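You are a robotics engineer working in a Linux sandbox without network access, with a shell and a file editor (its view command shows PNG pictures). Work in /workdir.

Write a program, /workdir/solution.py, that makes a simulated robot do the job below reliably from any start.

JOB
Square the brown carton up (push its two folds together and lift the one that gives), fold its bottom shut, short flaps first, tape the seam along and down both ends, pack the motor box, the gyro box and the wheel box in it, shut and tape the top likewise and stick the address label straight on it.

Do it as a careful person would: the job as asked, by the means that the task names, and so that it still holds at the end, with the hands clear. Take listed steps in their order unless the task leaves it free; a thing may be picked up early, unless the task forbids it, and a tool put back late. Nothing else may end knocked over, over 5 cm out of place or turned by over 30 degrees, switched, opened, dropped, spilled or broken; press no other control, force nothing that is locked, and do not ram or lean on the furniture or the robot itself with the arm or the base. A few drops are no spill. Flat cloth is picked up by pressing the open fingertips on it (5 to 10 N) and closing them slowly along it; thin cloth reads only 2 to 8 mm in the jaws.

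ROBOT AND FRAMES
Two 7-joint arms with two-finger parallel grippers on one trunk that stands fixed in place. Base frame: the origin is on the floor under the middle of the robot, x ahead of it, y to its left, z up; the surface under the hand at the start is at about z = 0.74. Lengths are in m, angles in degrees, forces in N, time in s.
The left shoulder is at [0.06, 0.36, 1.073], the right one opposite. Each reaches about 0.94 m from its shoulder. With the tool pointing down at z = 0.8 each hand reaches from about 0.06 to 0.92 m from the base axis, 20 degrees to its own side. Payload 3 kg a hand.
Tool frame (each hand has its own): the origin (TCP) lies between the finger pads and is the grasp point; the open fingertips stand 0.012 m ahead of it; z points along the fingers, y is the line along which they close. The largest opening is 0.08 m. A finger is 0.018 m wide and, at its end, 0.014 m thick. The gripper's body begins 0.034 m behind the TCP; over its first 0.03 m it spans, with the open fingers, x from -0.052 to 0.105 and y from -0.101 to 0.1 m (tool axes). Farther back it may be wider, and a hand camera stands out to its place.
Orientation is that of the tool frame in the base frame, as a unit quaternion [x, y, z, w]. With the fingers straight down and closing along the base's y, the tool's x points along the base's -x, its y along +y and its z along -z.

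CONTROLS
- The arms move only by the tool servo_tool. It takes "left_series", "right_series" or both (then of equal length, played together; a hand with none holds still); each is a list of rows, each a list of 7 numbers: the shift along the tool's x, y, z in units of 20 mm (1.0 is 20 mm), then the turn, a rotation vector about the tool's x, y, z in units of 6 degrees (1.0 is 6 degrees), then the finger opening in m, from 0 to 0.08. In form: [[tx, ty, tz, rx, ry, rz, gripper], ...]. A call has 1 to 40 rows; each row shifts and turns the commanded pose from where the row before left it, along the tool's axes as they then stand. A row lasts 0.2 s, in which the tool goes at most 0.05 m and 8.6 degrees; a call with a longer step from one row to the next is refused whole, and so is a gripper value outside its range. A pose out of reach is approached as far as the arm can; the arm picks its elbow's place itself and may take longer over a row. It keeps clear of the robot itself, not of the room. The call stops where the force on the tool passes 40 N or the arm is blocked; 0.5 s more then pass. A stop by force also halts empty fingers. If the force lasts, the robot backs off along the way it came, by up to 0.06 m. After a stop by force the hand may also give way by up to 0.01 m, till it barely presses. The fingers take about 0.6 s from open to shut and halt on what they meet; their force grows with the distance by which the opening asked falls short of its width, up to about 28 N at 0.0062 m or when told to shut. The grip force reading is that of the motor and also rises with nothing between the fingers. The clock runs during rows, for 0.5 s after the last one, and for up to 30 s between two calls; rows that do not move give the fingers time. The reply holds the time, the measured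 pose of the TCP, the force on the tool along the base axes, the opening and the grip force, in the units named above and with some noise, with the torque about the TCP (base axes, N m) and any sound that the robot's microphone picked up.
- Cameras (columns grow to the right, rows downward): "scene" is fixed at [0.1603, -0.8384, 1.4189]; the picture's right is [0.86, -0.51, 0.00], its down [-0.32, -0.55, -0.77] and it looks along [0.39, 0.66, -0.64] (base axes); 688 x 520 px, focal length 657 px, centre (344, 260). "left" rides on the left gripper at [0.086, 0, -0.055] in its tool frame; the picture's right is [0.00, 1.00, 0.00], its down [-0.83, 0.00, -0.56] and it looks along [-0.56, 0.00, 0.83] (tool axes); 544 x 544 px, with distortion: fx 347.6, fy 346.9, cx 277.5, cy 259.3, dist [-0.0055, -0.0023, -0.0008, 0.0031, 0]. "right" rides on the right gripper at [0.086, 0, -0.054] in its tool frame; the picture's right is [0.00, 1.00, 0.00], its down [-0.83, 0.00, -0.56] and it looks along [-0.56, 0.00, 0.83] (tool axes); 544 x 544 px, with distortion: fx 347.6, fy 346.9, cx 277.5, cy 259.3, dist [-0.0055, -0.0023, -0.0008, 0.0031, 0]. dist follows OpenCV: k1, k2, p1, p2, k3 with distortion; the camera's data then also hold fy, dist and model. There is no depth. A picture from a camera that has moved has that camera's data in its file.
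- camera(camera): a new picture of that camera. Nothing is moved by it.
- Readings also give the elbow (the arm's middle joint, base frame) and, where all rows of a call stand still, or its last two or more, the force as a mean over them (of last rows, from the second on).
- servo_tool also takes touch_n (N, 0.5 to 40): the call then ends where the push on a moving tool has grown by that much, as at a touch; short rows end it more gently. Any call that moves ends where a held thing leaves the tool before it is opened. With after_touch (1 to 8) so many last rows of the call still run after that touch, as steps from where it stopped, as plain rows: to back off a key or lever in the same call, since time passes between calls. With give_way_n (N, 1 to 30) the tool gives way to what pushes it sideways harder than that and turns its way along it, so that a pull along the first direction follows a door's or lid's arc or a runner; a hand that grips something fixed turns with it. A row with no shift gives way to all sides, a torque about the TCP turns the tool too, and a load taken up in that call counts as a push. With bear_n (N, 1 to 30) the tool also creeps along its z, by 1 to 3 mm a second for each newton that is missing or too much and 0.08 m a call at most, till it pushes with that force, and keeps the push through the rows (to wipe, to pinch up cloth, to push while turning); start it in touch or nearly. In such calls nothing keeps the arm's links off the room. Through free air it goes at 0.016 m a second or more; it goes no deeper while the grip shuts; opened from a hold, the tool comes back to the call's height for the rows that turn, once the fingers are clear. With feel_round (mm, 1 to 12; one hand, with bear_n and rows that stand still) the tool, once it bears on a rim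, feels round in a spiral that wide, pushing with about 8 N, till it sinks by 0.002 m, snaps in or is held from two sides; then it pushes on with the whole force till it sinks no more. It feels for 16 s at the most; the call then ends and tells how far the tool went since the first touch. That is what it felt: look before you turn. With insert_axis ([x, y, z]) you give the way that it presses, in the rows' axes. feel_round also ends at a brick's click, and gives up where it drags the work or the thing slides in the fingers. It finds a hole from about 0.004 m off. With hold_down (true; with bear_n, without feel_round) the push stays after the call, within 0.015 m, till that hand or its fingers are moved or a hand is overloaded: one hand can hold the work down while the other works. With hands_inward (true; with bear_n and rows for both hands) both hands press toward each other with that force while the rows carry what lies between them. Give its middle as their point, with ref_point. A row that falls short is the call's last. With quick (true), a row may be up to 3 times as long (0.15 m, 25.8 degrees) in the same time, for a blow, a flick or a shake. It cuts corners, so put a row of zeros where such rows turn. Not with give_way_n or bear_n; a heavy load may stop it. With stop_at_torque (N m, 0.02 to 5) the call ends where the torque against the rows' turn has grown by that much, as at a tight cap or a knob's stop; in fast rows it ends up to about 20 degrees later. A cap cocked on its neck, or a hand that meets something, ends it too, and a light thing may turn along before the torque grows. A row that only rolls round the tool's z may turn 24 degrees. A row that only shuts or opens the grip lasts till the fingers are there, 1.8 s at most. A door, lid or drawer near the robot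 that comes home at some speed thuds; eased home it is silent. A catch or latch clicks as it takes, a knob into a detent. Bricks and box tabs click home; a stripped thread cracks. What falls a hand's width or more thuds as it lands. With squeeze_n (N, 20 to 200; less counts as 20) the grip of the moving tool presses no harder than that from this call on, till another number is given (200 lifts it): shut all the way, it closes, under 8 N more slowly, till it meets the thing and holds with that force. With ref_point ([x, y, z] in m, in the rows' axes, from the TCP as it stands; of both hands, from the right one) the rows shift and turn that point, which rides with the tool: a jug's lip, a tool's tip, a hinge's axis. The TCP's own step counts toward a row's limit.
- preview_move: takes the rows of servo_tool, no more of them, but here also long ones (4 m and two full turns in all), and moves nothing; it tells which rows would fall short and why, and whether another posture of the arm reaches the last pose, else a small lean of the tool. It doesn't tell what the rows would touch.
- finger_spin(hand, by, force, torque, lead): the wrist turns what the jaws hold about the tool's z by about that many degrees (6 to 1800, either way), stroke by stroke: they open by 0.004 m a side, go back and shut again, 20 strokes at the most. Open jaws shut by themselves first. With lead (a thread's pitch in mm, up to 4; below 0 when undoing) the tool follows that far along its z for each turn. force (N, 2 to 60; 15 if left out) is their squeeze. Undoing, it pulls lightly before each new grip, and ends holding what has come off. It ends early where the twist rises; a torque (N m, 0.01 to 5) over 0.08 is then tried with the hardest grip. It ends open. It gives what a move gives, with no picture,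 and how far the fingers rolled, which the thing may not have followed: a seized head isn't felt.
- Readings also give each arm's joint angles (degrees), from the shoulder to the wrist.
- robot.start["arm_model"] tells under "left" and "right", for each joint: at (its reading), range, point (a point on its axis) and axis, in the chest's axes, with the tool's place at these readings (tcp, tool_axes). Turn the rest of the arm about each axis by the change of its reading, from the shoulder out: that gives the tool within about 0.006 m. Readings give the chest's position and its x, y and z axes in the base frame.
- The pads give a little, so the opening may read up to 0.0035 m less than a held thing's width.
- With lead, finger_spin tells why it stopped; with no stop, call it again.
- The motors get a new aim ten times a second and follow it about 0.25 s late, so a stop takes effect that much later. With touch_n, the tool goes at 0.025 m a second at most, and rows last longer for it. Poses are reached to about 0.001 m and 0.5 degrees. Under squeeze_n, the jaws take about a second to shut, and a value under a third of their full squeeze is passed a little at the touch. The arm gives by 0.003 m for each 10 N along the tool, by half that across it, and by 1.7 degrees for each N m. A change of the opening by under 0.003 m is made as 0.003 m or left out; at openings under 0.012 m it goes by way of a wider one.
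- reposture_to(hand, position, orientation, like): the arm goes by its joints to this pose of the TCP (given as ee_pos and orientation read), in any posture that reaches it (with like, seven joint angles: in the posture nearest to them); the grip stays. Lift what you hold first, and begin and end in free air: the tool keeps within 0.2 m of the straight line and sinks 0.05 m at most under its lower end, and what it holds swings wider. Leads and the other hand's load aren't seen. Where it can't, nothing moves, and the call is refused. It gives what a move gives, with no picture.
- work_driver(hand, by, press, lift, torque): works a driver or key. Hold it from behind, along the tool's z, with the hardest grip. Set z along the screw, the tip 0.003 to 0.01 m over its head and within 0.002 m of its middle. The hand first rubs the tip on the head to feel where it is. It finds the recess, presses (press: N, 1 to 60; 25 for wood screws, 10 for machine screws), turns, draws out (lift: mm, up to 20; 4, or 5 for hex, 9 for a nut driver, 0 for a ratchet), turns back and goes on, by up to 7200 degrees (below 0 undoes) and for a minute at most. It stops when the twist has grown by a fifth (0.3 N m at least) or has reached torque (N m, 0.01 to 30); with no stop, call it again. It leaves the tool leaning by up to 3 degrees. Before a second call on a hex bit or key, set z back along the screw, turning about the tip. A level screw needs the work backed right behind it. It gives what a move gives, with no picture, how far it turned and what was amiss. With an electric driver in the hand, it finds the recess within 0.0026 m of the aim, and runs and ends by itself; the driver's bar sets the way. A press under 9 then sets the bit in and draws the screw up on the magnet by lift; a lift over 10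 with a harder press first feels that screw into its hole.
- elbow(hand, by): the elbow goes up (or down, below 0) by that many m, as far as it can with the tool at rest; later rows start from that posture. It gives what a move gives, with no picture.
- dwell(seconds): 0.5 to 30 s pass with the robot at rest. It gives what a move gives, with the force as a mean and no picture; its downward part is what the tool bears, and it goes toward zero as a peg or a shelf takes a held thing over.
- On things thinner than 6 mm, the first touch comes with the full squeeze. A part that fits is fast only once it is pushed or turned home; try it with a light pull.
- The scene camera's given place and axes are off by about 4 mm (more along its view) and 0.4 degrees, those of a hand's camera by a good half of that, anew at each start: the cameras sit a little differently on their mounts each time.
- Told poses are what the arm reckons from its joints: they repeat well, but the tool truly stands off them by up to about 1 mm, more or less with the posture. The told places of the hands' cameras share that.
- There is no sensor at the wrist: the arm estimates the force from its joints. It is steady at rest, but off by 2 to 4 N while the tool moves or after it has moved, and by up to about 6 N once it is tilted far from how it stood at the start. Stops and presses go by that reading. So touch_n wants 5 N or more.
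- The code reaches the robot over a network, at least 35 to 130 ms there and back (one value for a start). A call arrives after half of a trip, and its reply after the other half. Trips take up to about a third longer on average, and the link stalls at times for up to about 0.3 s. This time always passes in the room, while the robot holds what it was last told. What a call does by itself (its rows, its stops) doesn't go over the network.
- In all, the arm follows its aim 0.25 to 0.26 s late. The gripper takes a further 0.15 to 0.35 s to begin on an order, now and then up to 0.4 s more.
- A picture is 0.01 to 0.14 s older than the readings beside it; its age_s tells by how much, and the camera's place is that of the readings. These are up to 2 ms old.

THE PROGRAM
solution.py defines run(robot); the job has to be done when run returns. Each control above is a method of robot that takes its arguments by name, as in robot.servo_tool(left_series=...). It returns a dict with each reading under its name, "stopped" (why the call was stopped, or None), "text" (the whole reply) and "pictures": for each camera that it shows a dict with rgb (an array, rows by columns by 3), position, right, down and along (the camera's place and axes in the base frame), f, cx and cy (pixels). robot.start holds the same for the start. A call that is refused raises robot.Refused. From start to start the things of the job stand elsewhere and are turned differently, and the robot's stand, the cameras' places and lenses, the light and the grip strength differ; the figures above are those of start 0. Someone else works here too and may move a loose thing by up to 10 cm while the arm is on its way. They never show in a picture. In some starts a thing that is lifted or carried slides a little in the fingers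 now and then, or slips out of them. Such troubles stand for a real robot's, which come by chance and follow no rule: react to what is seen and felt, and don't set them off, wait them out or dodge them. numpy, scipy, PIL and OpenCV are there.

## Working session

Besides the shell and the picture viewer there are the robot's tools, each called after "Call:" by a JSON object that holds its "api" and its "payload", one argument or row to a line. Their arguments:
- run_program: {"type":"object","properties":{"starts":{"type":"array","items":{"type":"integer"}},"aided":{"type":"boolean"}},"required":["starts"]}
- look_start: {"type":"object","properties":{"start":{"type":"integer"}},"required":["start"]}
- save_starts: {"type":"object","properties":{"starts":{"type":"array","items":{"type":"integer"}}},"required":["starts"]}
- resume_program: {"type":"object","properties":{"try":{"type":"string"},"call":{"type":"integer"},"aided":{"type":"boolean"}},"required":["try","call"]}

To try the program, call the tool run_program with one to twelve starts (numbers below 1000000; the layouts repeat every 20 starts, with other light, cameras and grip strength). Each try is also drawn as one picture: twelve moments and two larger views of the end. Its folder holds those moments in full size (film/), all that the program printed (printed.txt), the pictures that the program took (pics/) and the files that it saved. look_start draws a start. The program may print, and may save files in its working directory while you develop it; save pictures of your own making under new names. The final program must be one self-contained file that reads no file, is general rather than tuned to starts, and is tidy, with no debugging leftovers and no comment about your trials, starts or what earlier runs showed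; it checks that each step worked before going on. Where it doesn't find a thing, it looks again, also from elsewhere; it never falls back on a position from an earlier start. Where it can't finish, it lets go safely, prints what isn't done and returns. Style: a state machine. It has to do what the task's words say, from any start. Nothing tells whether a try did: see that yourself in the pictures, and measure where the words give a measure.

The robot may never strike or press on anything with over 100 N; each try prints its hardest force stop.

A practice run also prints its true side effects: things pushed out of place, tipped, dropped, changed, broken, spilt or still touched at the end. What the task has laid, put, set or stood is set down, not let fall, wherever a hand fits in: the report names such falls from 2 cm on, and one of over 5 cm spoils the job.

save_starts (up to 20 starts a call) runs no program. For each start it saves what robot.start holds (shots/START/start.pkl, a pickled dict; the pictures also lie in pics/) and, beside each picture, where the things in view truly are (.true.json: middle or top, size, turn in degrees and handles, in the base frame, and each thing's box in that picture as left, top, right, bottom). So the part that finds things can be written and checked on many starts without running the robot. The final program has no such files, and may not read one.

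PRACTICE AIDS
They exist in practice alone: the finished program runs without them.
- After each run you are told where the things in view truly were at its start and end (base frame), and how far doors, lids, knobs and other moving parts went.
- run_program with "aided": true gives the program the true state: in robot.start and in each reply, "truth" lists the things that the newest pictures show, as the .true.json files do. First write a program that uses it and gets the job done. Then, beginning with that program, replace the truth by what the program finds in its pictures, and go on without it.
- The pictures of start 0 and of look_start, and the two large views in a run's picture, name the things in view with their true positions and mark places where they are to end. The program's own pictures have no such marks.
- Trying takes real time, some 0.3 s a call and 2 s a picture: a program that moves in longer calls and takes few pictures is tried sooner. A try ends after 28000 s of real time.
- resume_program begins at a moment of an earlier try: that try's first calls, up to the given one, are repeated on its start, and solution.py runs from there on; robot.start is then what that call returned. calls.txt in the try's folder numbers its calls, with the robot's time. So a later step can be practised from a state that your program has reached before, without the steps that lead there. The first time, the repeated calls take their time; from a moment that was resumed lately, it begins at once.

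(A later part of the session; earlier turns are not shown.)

```bash
cd /workdir && cat src/f_job.py | sed -n 1,400p
```

```text
# ---------------------------------------------------------------- the job

def station(x, z, lean, lever=0.0):
    return vec(x, z, lean, lever)


class Roller:
    """Leads the tape gun's roller over the carton and learns from its touch where it truly is.

    A station tells where the roller is, how the gun leans, and by what angle the hand is turned on beyond that.
    That levers the handle in the jaws, which is the only way to press hard enough on an end wall.
    """

    def __init__(self, arms, carton, grip, start):
        self.arms, self.carton, self.grip, self.station = arms, carton, grip, station(*start)
        self.skew = np.clip(handy_yaw(carton.p) - carton.yaw, 0, 12)
        self.slid = 0.0  # how much farther the gun sticks out of the hand than it should
        self.gap = arms.gap(RIGHT)
        self.lever = np.interp(arms.reading[RIGHT + "_finger_force"], (20, 29), (17, 6))

    def go(self, *stops):
        stops = [station(*stop) for stop in stops]
        way = [self.carton @ gun_at(x, z, lean, self.skew) @ self.grip.shifted(-self.slid * X) @ twist(Z, lever)
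               for x, z, lean, lever in close_stations(self.station, *stops)]
        self.station = stops[-1]
        self.arms.persist({RIGHT: way + way[-1:]}, tries=2)

    def give(self):
        """How far the roller stays behind its aim, in the carton's axes."""
        roller = self.grip.inverse()(ROLLER)
        return (self.arms.pose(RIGHT)(roller) - self.arms.aim[RIGHT](roller)) @ self.carton.R

    def bear(self, give):
        """Presses the roller on the lid till the arm and the jaws together give by that much."""
        for _ in range(7):
            levered = (self.arms.gap(RIGHT) - self.gap) / FINGER_WIDTH
            excess = self.give()[2] + levered * abs((gun_at(*self.station[:3]) @ self.grip).p[0] - self.station[0]) - give
            if abs(excess) < 0.001:
                return
            self.slid += np.clip(excess, -0.0055, 0.012) / cos(self.station[2])
            self.go(self.station + station(-0.0015, 0, 0))
        raise Trouble("the roller did not find the lid")

    def roll_on_wall(self, x, start, stop, lean):
        """Rolls from start to stop on an end wall, ever harder till the tape is heard to unwind."""
        for _ in range(3):
            self.go((x, start, lean, np.sign(x) * (self.lever - 4)))
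            self.arms.heard = ""
            self.go((x, stop, lean, np.sign(x) * self.lever))
            if "rip" in self.arms.heard:
                return
            self.lever += 4
        raise Trouble("the tape did not stick")

    def climb(self, goal):
        """Leads the roller over the far edge to that x: upward while it is held back, else onward."""
        for _ in range(14):
            if self.give()[0] > 0.003:
                self.slid += 0.003
                self.go(self.station)
            elif self.station[0] > goal:
                self.go(self.station - station(0.004, 0, 0))
            else:
                return
        raise Trouble("the roller did not get over the edge")

    def cut(self):
        """Tips the gun forward till its blade is heard to part the tape."""
        x, z, lean, lever = self.station
        self.arms.heard = ""
        for by in range(8, 29, 4):
            self.go((x, z - 0.0004 * (by + 2), lean + by, lever - by / 8))
            if "snap" in self.arms.heard:
                return
        raise Trouble("the tape was not cut")

    def leave(self):
        """Takes the gun off the carton, up and to the right."""
        x, z, lean, _ = self.station
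        clear = x + math.copysign(0.022, x) * (z < LID)
        self.go((clear, z, lean), (clear, LID + 0.05, 0.6 * lean), (np.clip(x, -LENGTH, LENGTH), LID + 0.08, 0))
        self.arms.shift([RIGHT], vec(-x, -0.15, 0))


STEPS = ("square the carton up", "fold the bottom shut", "tape the bottom", *(f"pack the {name}" for name in BOXES),
         "fold the top shut", "tape the top", "stick the label on")
MOST_TROUBLES = 5  # in one state at one stage of the job


class Job:
    """The state machine. A state looks, checks the step before it, does its own and returns the next state.

    After trouble the job goes on with self.fallback, which is the same state unless that has named another.
    """

    def __init__(self, robot):
        self.arms = Arms(robot)
        self.mount_errors = dict.fromkeys(HANDS, ORIGIN)
        self.whites = dict.fromkeys(HANDS)
        self.room = self.flat = self.tube = self.shear = self.carton = self.flaps = self.bench = self.fallback = None
        self.floor = 0.0  # how much higher the left hand has found the table
        self.end = "bottom"
        self.stacks = {-1: 0.0, 1: 0.0}  # of boxes at the carton's near and far ends
        self.done = set()
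        self.visits, self.troubles = Counter(), Counter()
        self.visit = 0

    def run(self):
        state = self.survey
        while state:
            state = self.step(state)
        self.let_go()
        undone = [step for step in STEPS if step not in self.done]
        if self.room and self.room.gun_away:
            undone.append("put the tape gun back")
        print("Not done: " + ", ".join(undone) + "." if undone else "The job is done.")

    def step(self, state):
        stage = state.__name__, self.end, sum(step.startswith("pack") for step in self.done)
        self.visits[stage] += 1
        self.visit, self.fallback = self.visits[stage], state
        try:
            return state()
        except (Trouble, ValueError) as trouble:
            print(f"{state.__name__}: {trouble}")
            self.troubles[stage] += 1
            return self.fallback if self.troubles[stage] < MOST_TROUBLES else None

    def let_go(self):
        """Sets down what a hand still holds and takes the hands away."""
        with suppress(Trouble):
            self.arms.set_down(HANDS)
        with suppress(Trouble):
            self.arms.park()

    # -- looking

    def picture(self, hand):
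        arms = self.arms
        arms.dwell(0.5)
        view = View(arms.robot.camera(camera=hand)["pictures"][hand], arms.pose(hand), arms.gap(hand), self.whites[hand])
        self.whites[hand] = view.white
        return view.correct(self.mount_errors[hand])

    def look(self, viewpoints):
        self.arms.set_down(viewpoints)
        self.arms.travel({hand: within_reach(hand, pose) for hand, pose in viewpoints.items()}, opening=0.08)
        return [self.picture(hand) for hand in viewpoints]

    def overview(self):
        """Views of the whole table, by the hands in turn, and from elsewhere at each visit."""
        aside = (0, 0.05, -0.05)[(self.visit - 1) % 3]
        return [view for x, elevation in ((0.45, 84), (0.66, 78))
                for view in self.look({hand: viewpoint(vec(x, y + aside, TABLE), 180, elevation, 0.5)
                                       for hand, y in ((LEFT, 0.06), (RIGHT, -0.34))})]

    def search(self, name, shapes, ys):
        """The key of the shape in which a thing has come to rest beside the carton, and its pose."""
        room = self.room

        def of_table(views):
            self.arms.park()
            return [view.without_floor(room.front, room.left) for view in views]

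        def likeliest(views, xs, ys):
            carton = map(self.carton, carton_shape(self.carton.p[2] - TABLE, 0, self.flaps.values()))
            for part in [*carton, *(block.outline() for block in room.box_blocks(name))]:
                for view in views:
                    view.hide(part)
            return find_likeliest(views, shapes, xs, ys)

        views = of_table(self.overview())
        self.carton, self.flaps = find_carton(views, self.carton, self.flaps)
        x, y, _ = likeliest(views, (room.front, room.leaflet.p[0] + 0.05), ys)[1].p
        views = [view for attempt in range(3) for view in self.look({LEFT if y > -0.15 else RIGHT: above((x, y), attempt)})]
        return likeliest(of_table(views), (x - 0.1, x + 0.1), (y - 0.1, y + 0.1))

    def seek(self, viewpoints, finder):
        """What the finder sees from the first of a few viewpoints that shows it."""
        for attempt in range(2):
            with suppress(Unseen):
                return finder(self.look(viewpoints(attempt)))
        return finder(self.look(viewpoints(2)))

    def see(self, hand, shape, last_seen):
        return self.seek(lambda attempt: {hand: above(last_seen(shape.mark), attempt)},
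                         lambda views: find_near(views, shape, last_seen))

    def see_flat(self):
        self.flat = self.seek(lambda attempt: {RIGHT: above(self.flat.p + 0.03 * X, attempt)}, find_flat)
        return self.flat

    def see_tube(self):
        guess = self.tube
        self.tube, self.shear = self.seek(lambda attempt: around(guess, attempt), lambda views: find_tube(views, guess))
        return self.tube

    def see_carton(self):
        for _ in range(2):
            guess = self.carton
            self.carton, self.flaps = self.seek(lambda attempt: around(guess, attempt),
                                                lambda views: find_carton(views, guess, self.flaps))
            if apart(guess, self.carton) < 0.04:
                break
        return self.carton

    def check(self, condition, trouble, fallback):
        if not condition:
            self.fallback = fallback
            raise Trouble(trouble)

    # -- moving

    def work(self, frame, beats, **options):
        return self.arms.move(at(frame, beats), **options)

    def reach(self, frame, beat, **options):
        self.arms.travel({hand: frame @ pose for hand, pose in beat.items()}, **options)

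    def carry(self, frames, beat, **options):
        """Moves a frame through those poses while the hands keep their places in it."""
        self.arms.move({hand: [frame @ pose for frame in frames] for hand, pose in beat.items()}, **options)

    def check_clamp(self):
        expect(self.arms.squeeze() > 0.002, "the carton is not between the hands", Lost)

    def slide(self, hand, way, touch):
        """From just above, presses the fingertips on a thing and draws it along; touch is the hand's pose in its frame."""
        self.carry([way[0].shifted(0.003 * Z)], {hand: touch}, step=0.012)
        self.carry([way[0].shifted(-0.004 * Z)], {hand: touch}, step=0.003)
        self.arms.persist({hand: [frame.shifted(-0.004 * Z) @ touch for frame in between(way)]}, step=0.009)
        self.arms.shift([hand], 0.04 * Z, step=0.015)

    def shift_box(self, name, slide):
        _, way, touch, opening = slide
        self.arms.travel({LEFT: (way[0] @ touch).shifted(0.05 * Z)}, opening=opening)
        find_again([self.picture(LEFT)], self.room.box_shape(name), self.room.boxes[name])
        self.slide(LEFT, way, touch)
        self.room.boxes[name] = self.see(LEFT, self.room.box_shape(name), way[-1])

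    # -- states: making ready

    def survey(self):
        views = self.overview()
        for hand, own in zip(HANDS, (views[0::2], views[1::2])):
            error = find_mount_error(own)
            self.mount_errors[hand] = self.mount_errors[hand] + error
            for view in own:
                view.correct(error)
        front, left = find_table(views)
        self.flat = find_flat(views)
        self.room = Room(front, left, find_leaflet(views, front), find(views, GUN, WORK_X, (-0.7, -0.2)),
                         find(views, FEEDER, WORK_X, (-0.25, 0.35)),
                         {name: find(views, box_shape(name, size), WORK_X, (-0.3, 0.35)) for name, size in BOXES.items()})
        self.arms.park()
        return self.make_room

    def make_room(self):
        self.fallback = self.survey
        shift = self.visit <= 6 and self.room.box_in_the_way(self.flat)
        if not shift:
            self.arms.park([LEFT])
            return self.place_flat
        self.shift_box(*shift)
        return self.make_room

    def place_flat(self):
        self.fallback = self.survey
        flat = self.see_flat()
        way = [level(flat), *self.room.place_to_square(flat).way]
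        if apart(flat, way[-1]) < 0.004 and flat.angle_to(way[-1]) < 2 or self.visit > 6:
            return self.square_up
        touch = Pose(vec(0, 0, TABLE + 0.023), turned(Z, -way[0].blend(way[-1], 0.5).yaw) @ DOWN)
        self.arms.travel({RIGHT: (way[0] @ touch).shifted(0.05 * Z)}, opening=0.08)
        find_again([self.picture(RIGHT)], FLAT, flat, 0.025)
        last = way[-1].p - way[-2].p
        beyond = place(*(way[-1].p + last * 0.003 / max(np.linalg.norm(last), 0.003)),
                       way[-1].yaw + np.clip(wrap(way[-1].yaw - way[0].yaw), -3, 3))
        self.slide(RIGHT, way + [beyond], touch)
        self.flat = way[-1].shifted(TABLE * Z)
        return self.place_flat

    # -- states: squaring the carton and standing it up

    def square_up(self):
        flat = self.flat
        self.fallback = self.survey
        self.reach(flat.shifted(0.05 * Z), beside_both_folds(), opening=0.04)
        find_again([self.picture(hand) for hand in HANDS], FLAT, flat)
        self.work(flat.shifted(0.008 * Z), [beside_both_folds()], step=0.02)
        self.work(flat, [beside_both_folds()], step=0.003)
        self.work(flat, [{LEFT: backstop(-0.007)}], step=0.0015, touch_n=6)
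        self.floor = (flat.inverse() @ self.arms.aim[LEFT]).p[2] - backstop().p[2] + 0.0003
        return self.open_up(flat, FLAT_ANGLE)

    def square_again(self):
        """Takes the folds up again at the angle at which the walls have stayed."""
        angle, self.fallback = 90 - self.shear, self.place_tube
        flat = level(self.tube) @ place(WIDTH * (1 - cos(angle)) - riding(angle)[0], 0, TABLE)
        self.arms.park()
        self.reach(flat.shifted(0.14 * Z), beside_both_folds(angle), opening=0.04)
        self.work(flat, [beside_both_folds(angle)], step=0.012)
        self.work(flat, [beside_both_folds(angle, 0.006)], step=0.004)
        return self.open_up(flat, angle)

    def open_up(self, flat, start):
        """Pushes the folds together, lifts the right one and leans the tube past square, since it springs back."""
        arms = self.arms
        self.tube, self.fallback = flat @ TUBE_ON_FLAT, self.place_tube
        try:
            self.work(flat, [at_both_folds(start, self.floor)], step=0.004)
            for first, last, step in ((FLAT_ANGLE, 48, 2), (48, 58, 1), (58, 68, 1), (68, 98, 2)):
                if last > start:
                    beats = [at_both_folds(angle, self.floor) for angle in span(max(first, start), last, step)]
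                    arms.persist(at(flat, beats), tries=4)
            self.work(flat, backing_off(self.floor + 0.014), step=0.03)
            self.work(flat, [{LEFT: on_top_wall(99, rise)[LEFT]} for rise in (0.02, 0.001)], step=0.006)
            self.work(flat, [on_top_wall(angle) for angle in span(99, OVERBEND, 2)])
            arms.dwell(10)
            self.work(flat, [on_top_wall(angle, 0.008 * ramp(angle, 125, 95)) for angle in span(OVERBEND, 95, 4)])
        finally:
            away = {hand: [arms.aim[hand].shifted(flat.R @ vec(-0.035 * SIDE[hand], 0, 0.025))] for hand in HANDS}
            arms.move(away, step=0.006)
        return self.place_tube

    def place_tube(self):
        self.fallback = self.turn_to_bench if self.carton else self.survey
        tube = self.see_tube()
        self.check(self.shear < 11, "the carton is not square", self.square_again)
        self.done.add("square the carton up")
        self.fallback = self.place_tube
        goal = self.room.place_to_tip(tube).way[0].shifted(ON_SIDE * Z)
        if apart(tube, goal) < 0.004 and tube.angle_to(goal) < 2 or self.visit > 2:
            return self.stand_up
        self.arms.park()
        self.reach(tube, tube_hold(0.025, 0.06), opening=HOLD_OPENING)
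        with self.arms.undone_on_trouble():
            self.work(tube, [tube_hold(0.015)], step=0.02)
            self.work(tube, [tube_hold(-0.004)], step=0.004)
            self.check_clamp()
            self.carry(between([tube, tube.shifted(0.09 * Z), goal.shifted(0.09 * Z)]), tube_hold(-0.004))
            self.check_clamp()
            self.work(goal, [tube_hold(-0.004, 0.012)], step=0.012)
            self.work(goal, [tube_hold(-0.004)], step=0.004)
        self.tube = goal
        self.work(goal, [tube_hold(0.015)], step=0.006)
        self.work(goal, [tube_hold(0.025, 0.06)])
        return self.place_tube

    def stand_up(self):
        tube, goal = self.tube, self.room.place_to_stand().way[0].shifted(ON_FLAPS * Z)
        lifted, stood = tube.shifted(0.12 * Z), goal @ twist(X, -90)
        self.carton, self.flaps, self.fallback = goal @ twist(Z, 180), dict.fromkeys(FLAPS, 0), self.place_tube
        self.arms.park()
        self.reach(tube.shifted(0.1 * Z), tube_clamp(0.03), opening=CLAMP_OPENING)
        with self.arms.undone_on_trouble():
            self.work(tube, [tube_clamp(0.018)], step=0.025)
            self.work(tube, [tube_clamp(-0.004)], step=0.004)
            self.work(lifted, [tube_clamp(-0.004)], step=0.012)
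            self.check_clamp()
            self.carry([lifted.blend(goal.shifted(0.08 * Z), share) @ twist(X, -90 * share) for share in span(0, 1, 1 / 18)],
                       tube_clamp(-0.004))
            self.check_clamp()
            self.work(stood.shifted(0.015 * Z), [tube_clamp(-0.004)], step=0.015)
            self.work(stood, [tube_clamp(-0.004)], step=0.005)
        self.fallback = self.turn_to_bench
        self.work(stood, [tube_clamp(0.018)], step=0.006)
        self.work(stood.shifted(0.15 * Z), [tube_clamp(0.05)])
        self.arms.park()
        return self.turn_to_bench

    def turn_to_bench(self):
        arms, carton = self.arms, self.see_carton()
        bench = self.bench = self.bench or self.room.bench("bottom").way[0].shifted(ON_FLAPS * Z)
        if apart(carton, bench) < 0.012 and carton.angle_to(bench) < 5 or self.visit > 4:
            return self.fold_short_flaps
        arms.travel({LEFT: PARK[LEFT], RIGHT: carton @ flap_pinch(0.06)}, opening=0.04)
        with arms.undone_on_trouble():
            self.work(carton, [{RIGHT: flap_pinch()}], step=0.02)
            arms.grip(RIGHT, 0)
            self.carry([carton, *between([carton, bench])], {RIGHT: flap_pinch(0.012)})
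            self.work(bench, [{RIGHT: flap_pinch()}], step=0.004)
        self.carton = bench
        arms.grip(RIGHT, 0.025)
        self.work(bench, [{RIGHT: flap_pinch(0.07)}])
        return self.turn_to_bench

    # -- states: shutting an end

    def folded(self, *flaps):
        return all(self.flaps[flap] > 25 for flap in flaps)

    def fold_short_flaps(self):
        arms = self.arms
        carton = self.see_carton() if self.end == "top" or self.visit > 1 else self.carton
        arc, way = [(0.005, 0.047), (0.021, 0.036)], [(0.03, 0.023), (0.03, -0.007)]
        if self.end == "bottom":
            way += [(0.026, -0.022), (0.02, -0.03), (0.014, -0.034)]
        arms.park()
```

```bash
cd /workdir && cat src/f_job.py | sed -n 400,760p
```

```text
        arms.park()
        high = carton @ on_short_flaps(-0.018, 0.17 + 0.02 * self.visit)[RIGHT]
        arms.reposture(RIGHT, within_reach(RIGHT, high), ELBOW_OUT)
        self.reach(carton, on_short_flaps(-0.018, 0.1), opening=SHORT_OPENING, height=0)
        with arms.undone_on_trouble():
            self.work(carton, [on_short_flaps(-0.018, 0.052)], step=0.02)
            self.work(carton, [on_short_flaps(*stop) for stop in arc + way], step=0.005)
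        arms.dwell(6)
        self.work(carton, [on_short_flaps(*stop) for stop in way[::-1]], step=0.008)
        self.work(carton, [on_short_flaps(0.03, 0.055), on_short_flaps(-0.01, 0.1)])
        arms.travel({LEFT: PARK[LEFT]}, height=0)
        self.flaps.update(far=60, near=60)
        return self.fold_long_flaps

    def fold_long_flaps(self):
        arms, carton = self.arms, self.see_carton()
        self.check(self.folded("far", "near"), "a short flap stayed up", self.fold_short_flaps)
        first = max(min(self.flaps["left"], self.flaps["right"], 0) - 14, -85)
        over, beside = on_long_flaps(first, 0.08, 0.018), on_long_flaps(first, 0, 0.018 * ramp(first, -40, -70))
        sweep = [on_long_flaps(angle) for angle in span(first - 1, 55, 5)]
        arms.park()
        if self.end == "bottom":
            self.reach(carton, over, opening=0.06)
            self.work(carton, [beside], step=0.02)
            self.work(carton, sweep)
        else:
            self.reach(carton, {LEFT: on_both_short_flaps(0.09), RIGHT: over[RIGHT]}, opening=0.08)
            self.work(carton, [{LEFT: on_both_short_flaps(-0.004), RIGHT: beside[RIGHT]}], step=0.008)
            self.work(carton, [{RIGHT: beat[RIGHT]} for beat in sweep])
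            way = on_both_short_flaps(0.08).shifted(0.07 * Y), over[LEFT], beside[LEFT]
            self.work(carton, [{LEFT: pose} for pose in way], step=0.015)
            self.work(carton, [{LEFT: beat[LEFT]} for beat in sweep])
        self.flaps.update(left=50, right=50)
        self.work(carton, [on_long_flaps(angle) for angle in span(55, 92, 5)])
        arms.dwell(4)
        self.work(carton, [on_long_flaps(angle) for angle in span(92, 30, 10)] + [on_long_flaps(25, 0.08)])
        return self.hold_shut

    # -- states: taping an end

    def hold_shut(self):
        """Holds the long flaps down with the left hand, and looks where that has left the carton."""
        self.flaps.update(left=50, right=50)
        arms, carton = self.arms, self.see_carton()
        self.check(self.folded("left", "right"), "a long flap stayed up", self.fold_long_flaps)
        arms.park()
        self.reach(carton, {LEFT: across_seam(0.08), RIGHT: across_far_end(0.08)}, opening=0.06)
        self.work(carton, [{RIGHT: across_far_end(-0.004)}], step=0.007)
        self.work(carton, [{LEFT: across_seam(-0.012)}], step=0.007)
        view, = self.look({RIGHT: from_the_right(carton)})
        for part in hand_parts(arms.gap(LEFT)):
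            view.hide(arms.pose(LEFT)(corners(*part)))
        seen, flaps = find_carton([view], carton, dict.fromkeys(FLAPS, 90))
        self.carton = seen if apart(carton, seen) > 0.009 or carton.angle_to(seen) > 4 else carton.blend(seen, 0.3)
        expect(min(flaps.values()) > 70, "the flaps are not held shut")
        self.done.add(f"fold the {self.end} shut")
        return self.take_gun

    def take_gun(self):
        arms, room = self.arms, self.room
        room.gun = self.see(RIGHT, GUN, room.gun)
        arms.travel({RIGHT: (room.gun @ GUN_GRIP).shifted(0.07 * Z)}, opening=GUN_OPENING)
        room.gun = find_again([self.picture(RIGHT)], GUN, room.gun)
        room.gun_away, self.fallback = True, self.put_gun_back
        with arms.undone_on_trouble():
            arms.move({RIGHT: [room.gun @ GUN_GRIP]}, step=0.01)
            arms.grip(RIGHT, 0, squeeze_n=FULL_SQUEEZE)
            expect(0.017 < arms.gap(RIGHT) < 0.027, "the tape gun was missed")
            arms.move({RIGHT: gun_raised(room.gun, GUN_GRIP)}, step=0.02)
        return self.tape

    def tape(self):
        arms, carton = self.arms, self.carton
        self.fallback = self.put_gun_back
        start = (LENGTH + BOARD + 0.03, LID + 0.06, 10)
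        arms.travel({RIGHT: (carton @ gun_at(0.08, LID + 0.07, 0) @ GUN_GRIP).shifted(-0.18 * carton.R[:, 1])}, height=1.1)
        arms.move({RIGHT: [carton @ gun_at(*start) @ GUN_GRIP]}, step=0.03)
        grip = find_gun_grip(self.picture(RIGHT))
        expect(grip.angle_to(GUN_GRIP) < 7, "the tape gun has tipped in the fingers")
        roller = Roller(arms, carton, grip, start)
        try:
            self.roll_tape_on(roller)
        finally:
            roller.leave()
        return self.put_gun_back

    def roll_tape_on(self, roller):
        """Up the far end, along the seam and down the near end, while the left hand holds the carton."""
        carton, end, top = self.carton, LENGTH + BOARD, LID
        roller.go((end + 0.028, top - TAIL, FAR_LEAN))
        roller.roll_on_wall(end + ROLLER_RADIUS, top - TAIL, top - 0.026, FAR_LEAN)
        roller.go((end + ROLLER_RADIUS, top - 0.003, 10, roller.lever + 2))
        roller.slid += CREEP * roller.lever
        roller.go((end + ROLLER_RADIUS, top, 12, 3), (end + 0.007, top + 0.013, 15))
        roller.climb(end - 0.009)
        roller.go((end - 0.013, top + 0.0065, 15))
        roller.bear(0.0042)
        roller.go((end - 0.075, top + 0.0065, 15))
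        self.work(carton, [{LEFT: across_seam(0.05)}], step=0.015)
        way = [across_seam(0.05).shifted(0.1 * Y), beside_seam(0.04).shifted(0.04 * Y), beside_seam(0.01)]
        self.work(carton, [{LEFT: pose} for pose in way], opening=0.08)
        self.work(carton, [{LEFT: beside_seam(-0.009)}], step=0.005)
        roller.go((-0.03, top + 0.007, -10), (-end + 0.025, top + 0.0055, -38), (-end + 0.012, top + 0.0055, -46))
        roller.bear(0.0046)
        roller.go((-end + 0.002, top + 0.0055, -50), (-end - 0.007, top + 0.009, -55), (-end - 0.017, top + 0.004, -55),
                  (-end - 0.015, top - 0.006, -55), (-end - 0.006, top - 0.01, -55, -1))
        roller.roll_on_wall(-end - 0.008, top - 0.018, top - TAIL + 0.004, -55)
        roller.cut()

    def put_gun_back(self):
        arms, gun = self.arms, self.room.gun
        if arms.holds(RIGHT):
            arms.travel({RIGHT: gun_raised(gun, GUN_GRIP)[-1]}, height=1.1)
            grip = find_gun_grip(self.picture(RIGHT)) if self.visit < 3 else GUN_GRIP
            way = gun_raised(gun, grip.shifted(-0.008 * X))[::-1]
            arms.move({RIGHT: way[:-2]}, step=0.012)
            arms.move({RIGHT: way[-2:]}, step=0.004, touch_n=15)
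            arms.grip(RIGHT, GUN_OPENING)
            arms.shift([RIGHT], 0.08 * Z)
        self.flaps, self.fallback = dict.fromkeys(FLAPS, 90), self.find_gun
        arms.park([LEFT])
        find_again(self.look({RIGHT: above(gun(ROLL))}), GUN, gun, 0.03)
        self.room.gun_away = False
        return self.check_tape

    def find_gun(self):
        """Looks for the gun that has slipped away, and brings it a step nearer to lying in its place."""
        room, shapes = self.room, {rest: fallen_gun_shape(rest) for rest in GUN_RESTS}
        rest, gun = self.search(GUN.name, shapes, (room.right - 0.15, 0))
        lies = gun @ GUN_RESTS[rest]
        if max(math.dist(lies(point), room.gun(point)) for point in (ORIGIN, ROLL)) < 0.035 and lies.angle_to(room.gun) < 20:
            room.gun, room.gun_away = lies, False
            return self.check_tape
        self.check(self.visit < 10, "the tape gun cannot be brought back", self.check_tape)
        shift = room.gun_hemmed_in(rest, gun, self.carton)
        if shift:
            self.drag_gun(shift)
        else:
            self.check(rest in LYING, "the tape gun is out of reach", self.check_tape)
            self.lift_gun(gun @ at_handle_end(rest))
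            self.lay_gun_down()
        return self.find_gun

    def drag_gun(self, slide):
        arms, (_, way, touch, opening) = self.arms, slide
        self.reach(way[0].shifted(0.08 * Z), {RIGHT: touch}, opening=opening)
        self.work(way[0].shifted(0.025 * Z), [{RIGHT: touch}], step=0.01)
        self.work(way[0].shifted(-0.015 * Z), [{RIGHT: touch}], step=0.0015, touch_n=6)
        pressing = way[0].inverse() @ arms.aim[RIGHT].shifted(-0.002 * Z)
        self.carry(way[:1] + between(way), {RIGHT: pressing}, step=0.009, bear_n=10)
        arms.settle([RIGHT])

    def lift_gun(self, hand):
        """Lifts the gun by the end of its handle, so that it swings down between the fingers and hangs above the carton."""
        arms = self.arms
        arms.travel({RIGHT: hand.shifted(0.1 * Z)}, opening=GUN_OPENING)
        arms.move({RIGHT: [hand]}, step=0.01)
        arms.grip(RIGHT, 0, squeeze_n=LIGHT_SQUEEZE)
        expect(arms.holds(RIGHT), "the tape gun was missed")
        rises = 0.2, self.carton.p[2] + 0.4 - hand.p[2]
        arms.move({RIGHT: [within_reach(RIGHT, hand.shifted(rise * Z)) for rise in rises]}, step=0.015)

    def lay_gun_down(self):
        """Swings the hanging gun's nose forward, sets it on the table and lowers the handle into its place."""
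        arms, home, shifts = self.arms, self.room.gun, laying_down()
        ahead = -shifts[-1][0]
        swing = [within_reach(RIGHT, home @ over_handle_end(ahead, 0.31, lean)) for lean in (30, 55, 30, 0)]
        arms.travel({RIGHT: swing[-1]}, height=arms.aim[RIGHT].p[2])
        arms.move({RIGHT: swing}, turn=5)
        self.work(home, [{RIGHT: over_handle_end(ahead, 0.2, 0)}], touch_n=6)
        rise = arms.aim[RIGHT].p[2] - home.p[2]
        way = [over_handle_end(ahead + x, rise + z, 0) for x, _, z in shifts] + [over_handle_end(0, 0.003, 12)]
        self.work(home, [{RIGHT: pose} for pose in way], step=0.01)
        arms.grip(RIGHT, GUN_OPENING)

    def check_tape(self):
        carton = self.see_carton()
        taped = any(is_taped([view for viewpoints in facing_ends(carton, attempt) for view in self.look(viewpoints)], carton)
                    for attempt in range(3))
        shut = min(self.flaps.values()) > 70
        self.check(taped and shut, "the tape does not hold the seam from end to end", self.hold_shut)
        self.done.add(f"tape the {self.end}")
        return self.turn_over if self.end == "bottom" else self.take_label

    # -- states: packing

    def turn_over(self):
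        arms = self.arms
        carton = self.see_carton() if self.visit > 1 else self.carton
        upright, goal = carton @ twist(Y, 180), self.room.bench("top").way[0].shifted(ON_BOTTOM * Z)
        lifted, high = carton.shifted(0.1 * Z), place(0.53, -0.17, 0.985, 10)
        arms.park()
        arms.reposture(LEFT, upright.shifted(0.17 * Z) @ side_clamp(-25, 0.05)[LEFT], WRIST_ACROSS)
        self.reach(upright.shifted(0.07 * Z), side_clamp(-30, 0.04), opening=0.06, height=0)
        with arms.undone_on_trouble():
            self.work(upright, [side_clamp(-45, 0.02)], step=0.02)
            self.work(upright, [side_clamp(-45, -0.006)], step=0.004)
            self.carry([pose @ twist(Y, 180) for pose in (lifted, high)], side_clamp(-45, -0.006), step=0.015)
            self.check_clamp()
            self.work(high @ twist(Y, 180), [side_clamp(lean, -0.006) for lean in span(-45, -1, 5)])
            self.carry([high @ twist(Y, angle) for angle in span(-180, 0, 6)], side_clamp(-1, -0.006))
            self.work(high, [side_clamp(lean, -0.006) for lean in span(0, 30, 5)])
            self.check_clamp()
            self.carry([goal.shifted(rise * Z) for rise in (0.13, 0.02)], side_clamp(30, -0.006), step=0.015)
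            self.work(goal, [side_clamp(30, -0.006)], step=0.004)
        self.carton, self.flaps, self.end, self.fallback = goal, dict.fromkeys(FLAPS, 0), "top", self.splay
        self.work(goal, [side_clamp(30, 0.02)], step=0.006)
        self.work(goal.shifted(0.16 * Z), [side_clamp(30, 0.06)])
        arms.park()
        return self.splay

    def splay(self):
        """Bends the long top flaps outward, so that a hand fits between them."""
        arms, carton = self.arms, self.see_carton()
        arms.park()
        self.reach(carton, in_long_flaps(16, 0.05), opening=0.06)
        with arms.undone_on_trouble():
            self.work(carton, [in_long_flaps(16)], step=0.01)
            self.work(carton, [in_long_flaps(angle) for angle in span(16, -85, 6)])
        arms.dwell(5)
        self.flaps.update(left=-47, right=-47)
        self.work(carton, [in_long_flaps(angle) for angle in span(-85, -15, 10)] + [in_long_flaps(-15, 0.07)])
        return self.pack

    def pack(self):
        arms, room, carton = self.arms, self.room, self.see_carton()
        self.check(max(self.flaps["left"], self.flaps["right"]) < -25, "a long flap did not stay open", self.splay)
        name = next(iter(room.boxes))
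        size, shape, self.fallback = room.sizes[name], room.box_shape(name), self.find_box
        end = min(self.stacks, key=lambda end: max(self.stacks[end] + size[2], STACK))
        arms.park()
        room.boxes[name] = self.see(LEFT, shape, room.boxes[name])
        shift = self.visit <= 3 and room.box_hemmed_in(name, carton)
        if shift:
            self.shift_box(name, shift)
        arms.travel({LEFT: room.grasp(name, carton)[0].shifted(0.06 * Z)}, opening=size[1] + GRASP_SLACK)
        room.boxes[name] = find_again([self.picture(LEFT)], shape, room.boxes[name])
        hand, clear = room.grasp(name, carton)
        body = (hand.inverse() @ room.boxes[name])(corners(-size / 2, size / 2))
        with arms.undone_on_trouble():
            arms.move({LEFT: [hand.shifted(0.03 * Z), hand]}, step=0.012)
            arms.grip(LEFT, 0, squeeze_n=BOX_SQUEEZE)
            self.check_width(name, arms.gap(LEFT) + 0.002)
            if clear < SCANT / 2:
                carton, _ = find_carton(self.look({RIGHT: from_the_right(carton)}), carton, self.flaps)
                arms.park([RIGHT])
            arms.travel({LEFT: carton @ in_carton(end, 0.17)}, height=0.96)
            slipped = find_slip(self.picture(LEFT), name, body, [X, Z])(body)
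            slid, sunk = (slipped - body)[:, 0].mean(), slipped[:, 2].max() - body[:, 2].max()
            expect(abs(slid) < 0.016 and sunk < 0.02, f"the {name} has slid in the fingers")
            spot, top = carton @ place(end * np.clip(slid, -0.008, 0.008), 0, 0), FLOOR + self.stacks[end] + size[2]
            self.work(spot, [{LEFT: in_carton(end, max(0.06, top + 0.04))}], step=0.02)
            self.work(spot, [{LEFT: in_carton(end, max(top + max(sunk - 0.005, 0), 0.002))}], step=0.005, touch_n=15)
            expect(arms.aim[LEFT].p[2] - carton.p[2] < SHORT_HINGE + sunk, f"the {name} does not go in")
        arms.grip(LEFT, size[1] + 0.006)
        self.work(spot, [{LEFT: in_carton(end, 0.16)}], step=0.02)
        lies = (carton @ in_carton(end, top + 0.004))(body)
        expect(self.picture(LEFT).shows(name, lies), f"the {name} is not in the carton")
        return self.packed(name, end, size[2])

    def check_width(self, name, felt):
        """A miss may show that the box rests on another face: the jaws shut above it, or feel what seemed its height."""
        length, width, height = self.room.sizes[name]
        if abs(felt - width) > 0.005:
            if height > width:
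                self.room.sizes[name], self.fallback = BOXES[name], self.pack
            elif abs(felt - height) < 0.003:
                self.room.sizes[name], self.fallback = vec(length, height, width), self.pack
            raise Trouble(f"the {name} was missed")

    def packed(self, name, end, height):
        del self.room.boxes[name]
        self.stacks[end] += height
        self.done.add(f"pack the {name}")
        return self.pack if self.room.boxes else self.fold_short_flaps

    def find_box(self):
        """Looks for the box that is due; if it has slipped away, it may lie in the carton or on another of its faces."""
        room, carton = self.room, self.see_carton()
        name = next(iter(room.boxes))
        self.arms.park([LEFT])
        with suppress(Unseen):
            return self.packed(name, find_in_carton(self.look({RIGHT: above(carton.p)}), name, carton), STACK)
        sizes = [vec(*np.delete(BOXES[name], up), BOXES[name][up]) for up in range(3)]
        shapes = {up: box_shape(name, size) for up, size in enumerate(sizes)}
        up, room.boxes[name] = self.search(name, shapes, (room.gun.p[1] + 0.1, room.left))
        room.sizes[name] = sizes[up]
        return self.pack

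    # -- states: the label

    def take_label(self):
        arms, room = self.arms, self.room
        arms.park()
        room.feeder = self.see(LEFT, FEEDER, room.feeder)
        label = find_label([self.picture(LEFT)], room.feeder)
        farthest = (-0.09, 0.2), (-0.08, 0.05), (-0.07, 0.01), (-0.025, 0.01), (-0.02, 0.1)
        arms.begin(LEFT, [label @ on_label(x, z, 36) for x, z in farthest], POINTING_AHEAD[min(self.visit - 1, 2):])
        self.work(label, [{LEFT: on_label(-0.075, 0.05, 38)}], opening=0.06)
        close = find_label([self.picture(LEFT)], room.feeder)
        expect(apart(label, close) < 0.012, "the label has moved")
        label = label.blend(close, 0.5)
        with arms.undone_on_trouble():
            self.work(label, [{LEFT: on_label(-0.065, 0.018, 38)}], step=0.015)
            self.work(label, [{LEFT: on_label(-0.031, 0.018, 38)}], step=0.006)
        arms.grip(LEFT, 0)
        self.work(label, [{LEFT: on_label(-0.028, 0.045, 38)}, {LEFT: on_label(-0.02, 0.09, 38)}], step=0.006)
        expect(not self.picture(LEFT).shows("white", label(LABEL / 2 + 0.015 * X)), "the label stayed on the feeder")
        return self.stick_label

    def stick_label(self):
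        """Lays the label's free end on the lid."""
        spot = self.carton @ LABEL_ON_CARTON
        self.reach(spot, {LEFT: on_label(-0.011, 0.09, 42)}, height=1.0)
        way = ((-0.011, 0.063, 42), (-0.021, 0.05, 45), (-0.028, 0.035, 49), (-0.0314, 0.021, 52))
        self.work(spot, [{LEFT: on_label(*stop)} for stop in way], step=0.004)
        return self.release_label

    def release_label(self):
        """Holds the label's free end down with the right hand while the left lets go."""
        arms, spot = self.arms, self.carton @ LABEL_ON_CARTON
        arms.travel({RIGHT: spot @ label_press(0.06, 0.05, 35)}, opening=0.02, height=1.0)
        self.work(spot, [{RIGHT: label_press(0.03, 0.012, 35)}], step=0.01)
        self.work(spot, [{RIGHT: label_press(0.03, -0.004, 35)}], step=0.004)
        arms.grip(LEFT, 0.008)
        self.fallback = self.press_label
        self.work(spot, [{LEFT: on_label(-0.045, 0.024, 52)}, {LEFT: on_label(-0.07, 0.03, 52)}], step=0.004)
        way = on_label(-0.085, 0.05, 52).shifted(0.05 * Y), on_label(-0.085, 0.1, 52).shifted(0.17 * Y)
        self.work(spot, [{LEFT: pose} for pose in way], step=0.02)
        self.work(spot, [{RIGHT: label_press(0.03, 0.03, 35)}], step=0.01)
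        return self.press_label

    def press_label(self):
        spot = self.carton @ LABEL_ON_CARTON
        self.arms.park([LEFT])
        self.reach(spot, {RIGHT: label_press(0.033, 0.03)}, opening=0.02, height=0)
        for x in (0.033, 0.011, -0.011, -0.033):
            self.work(spot, [{RIGHT: label_press(x, z)} for z in (0.012, -0.0035, -0.0035, 0.012)], step=0.004)
        self.arms.park()
        return self.check_label

    def check_label(self):
        spot = self.see_carton() @ LABEL_ON_CARTON
        self.arms.park([LEFT])
        self.fallback = self.take_label
        label = self.seek(lambda attempt: {RIGHT: above(spot.p, attempt)},
                          lambda views: fit_shape(views, STUCK_LABEL, [spot.p], spot.yaw + span(-90, 90, 6)))
        self.check(abs(wrap(label.yaw - spot.yaw, 180)) < 8, "the label is crooked", None)
        self.done.add("stick the label on")
        return None


def run(robot):
    Job(robot).run()
```

```bash
cd /workdir && ls runs/147_start282 | tail -n 30; ls runs/147_start282/film; sed -n 465,475p runs/147_start282/calls.txt | cut -c1-400; grep -n "gun_hemmed_in" -A45 src/e_room.py | head -120
```

```text
ck_125_fold_long_flaps.pkl
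ck_139_hold_shut.pkl
ck_152_take_gun.pkl
ck_162_tape.pkl
ck_191_put_gun_back.pkl
ck_204_check_tape.pkl
ck_215_turn_over.pkl
ck_231_splay.pkl
ck_243_pack.pkl
ck_269_pack.pkl
ck_294_pack.pkl
ck_318_fold_short_flaps.pkl
ck_333_fold_long_flaps.pkl
ck_349_hold_shut.pkl
ck_362_take_gun.pkl
ck_372_tape.pkl
ck_379_put_gun_back.pkl
ck_387_find_gun.pkl
ck_413_find_gun.pkl
ck_445_find_gun.pkl
ck_474_find_gun.pkl
ck_503_find_gun.pkl
ck_532_find_gun.pkl
data
film
film.png
log.txt
pics
printed.txt
solution.py
00_0s.png
01_48s.png
02_86s.png
03_151s.png
04_219s.png
05_306s.png
06_427s.png
07_599s.png
08_784s.png
09_928s.png
10_1040s.png
11_1141s.png
465 976.2 s camera
466 978.3 s servo_tool
467 985.6 s servo_tool
468 987.4 s servo_tool
469 991.8 s servo_tool
470 992.9 s servo_tool
471 993.0 s camera
472 993.1 s camera
473 993.4 s camera
474 994.5 s dwell
475 999.9 s servo_tool
268:    def gun_hemmed_in(self, rest, gun, carton):
269-        """How to drag the fallen gun, if it cannot be taken as it is. Dragged sideways, a standing gun tips over."""
270-        gun, take = level(gun), at_handle_end(rest).shifted(TABLE * Z)
271-        body, hand = underside(GUN_RESTS[rest](GUN_OUTLINE) + TABLE * Z), underside(take(hand_points(GUN_OPENING)))
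272-        blocks, width = self.box_blocks() + [shut_carton(carton)], 0.09 if rest in LYING else 0.04
273-        shifts = np.vstack([gun.p, grid((gun.p[0] - 0.2, gun.p[0] + 0.12), (gun.p[1] - 0.2, gun.p[1] + 0.12))[::3]])
274-
275-        def promise(turn, shifts):
276-            if rest not in LYING:
277-                return np.abs(gun.inverse()(shifts)[:, 1]) - 0.08
278-            hands = [turn.shifted(shift) @ take for shift in shifts]
279-            awkward = [strain(RIGHT, pose) + apart(pose, within_reach(RIGHT, pose)) for pose in hands]
280-            return self.clearance(turn(hand), shifts, blocks) - awkward
281-
282-        def clearance(turn):
283-            follows_turn = ENOUGH + np.linalg.norm(shifts - gun.p, axis=1) - turn.angle_to(gun) / 300
284-            return np.min([self.clearance(turn(body), shifts, blocks), self.on_table(circle(0.04), shifts),
285-                           promise(turn, shifts), follows_turn], 0)
286-
287-        if promise(twist(Z, gun.yaw), shifts[:1])[0] < SCANT / 2:
288-            top = vec(width, width, GUN_RESTS[rest](ROLL_RIMS)[:, 2].max())
289-            return self.best_slide(RIGHT, gun, body, top, blocks, shifts, clearance)
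290-        return None
291-
292-    def best_slide(self, hand, start, body, top, blocks, shifts, clearance):
293-        """The way to slide a body to where the clearance for its turn is good, with the touch on its top and the opening."""
294-        touches = [(touch, opening, underside(touch(hand_points(opening)))) for touch, opening in touches_on(top)]
295-        goals, options = [], []
296-        for by in range(-90, 91, 15):
297-            turn = twist(Z, start.yaw + by)
298-            score = worth(clearance(turn)) - 0.06 * np.linalg.norm(shifts - start.p, axis=1) - 5e-5 * abs(by)
299-            goals += [(score[i], turn.shifted(shifts[i])) for i in np.argsort(-score)[:6]]
300-        lies_free = min(self.clearance(start(body), also=blocks)[0], SCANT)
301-        for score, goal in goals:
302-            way = [start, *between([start, goal])]
303-            trail = self.clearance(np.vstack([pose(body) for pose in way]), also=blocks)[0] - lies_free
304-            for touch, opening, outline in touches:
305-                clear = self.clearance(np.vstack([pose(outline) for pose in way[::3] + way[-1:]]), also=blocks)[0]
306-                if clear > SCANT / 2:
307-                    clear -= max(strain(hand, pose @ touch) for pose in (start, goal))
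308-                    merit = score + 10 * min(trail, 0) + worth(min(clear, 0.01)) + 0.04 * opening - 0.01 * touch.R[2, 2]
309-                    options.append(Slide(merit, [start, goal], touch, opening))
310-        return max(options, key=lambda option: option.merit, default=None)
311-
312-
313-GUN_OUTLINE = np.vstack([ROLL_RIMS, frame_points(HANDLE[0], HANDLE[-1], 0.015),
```

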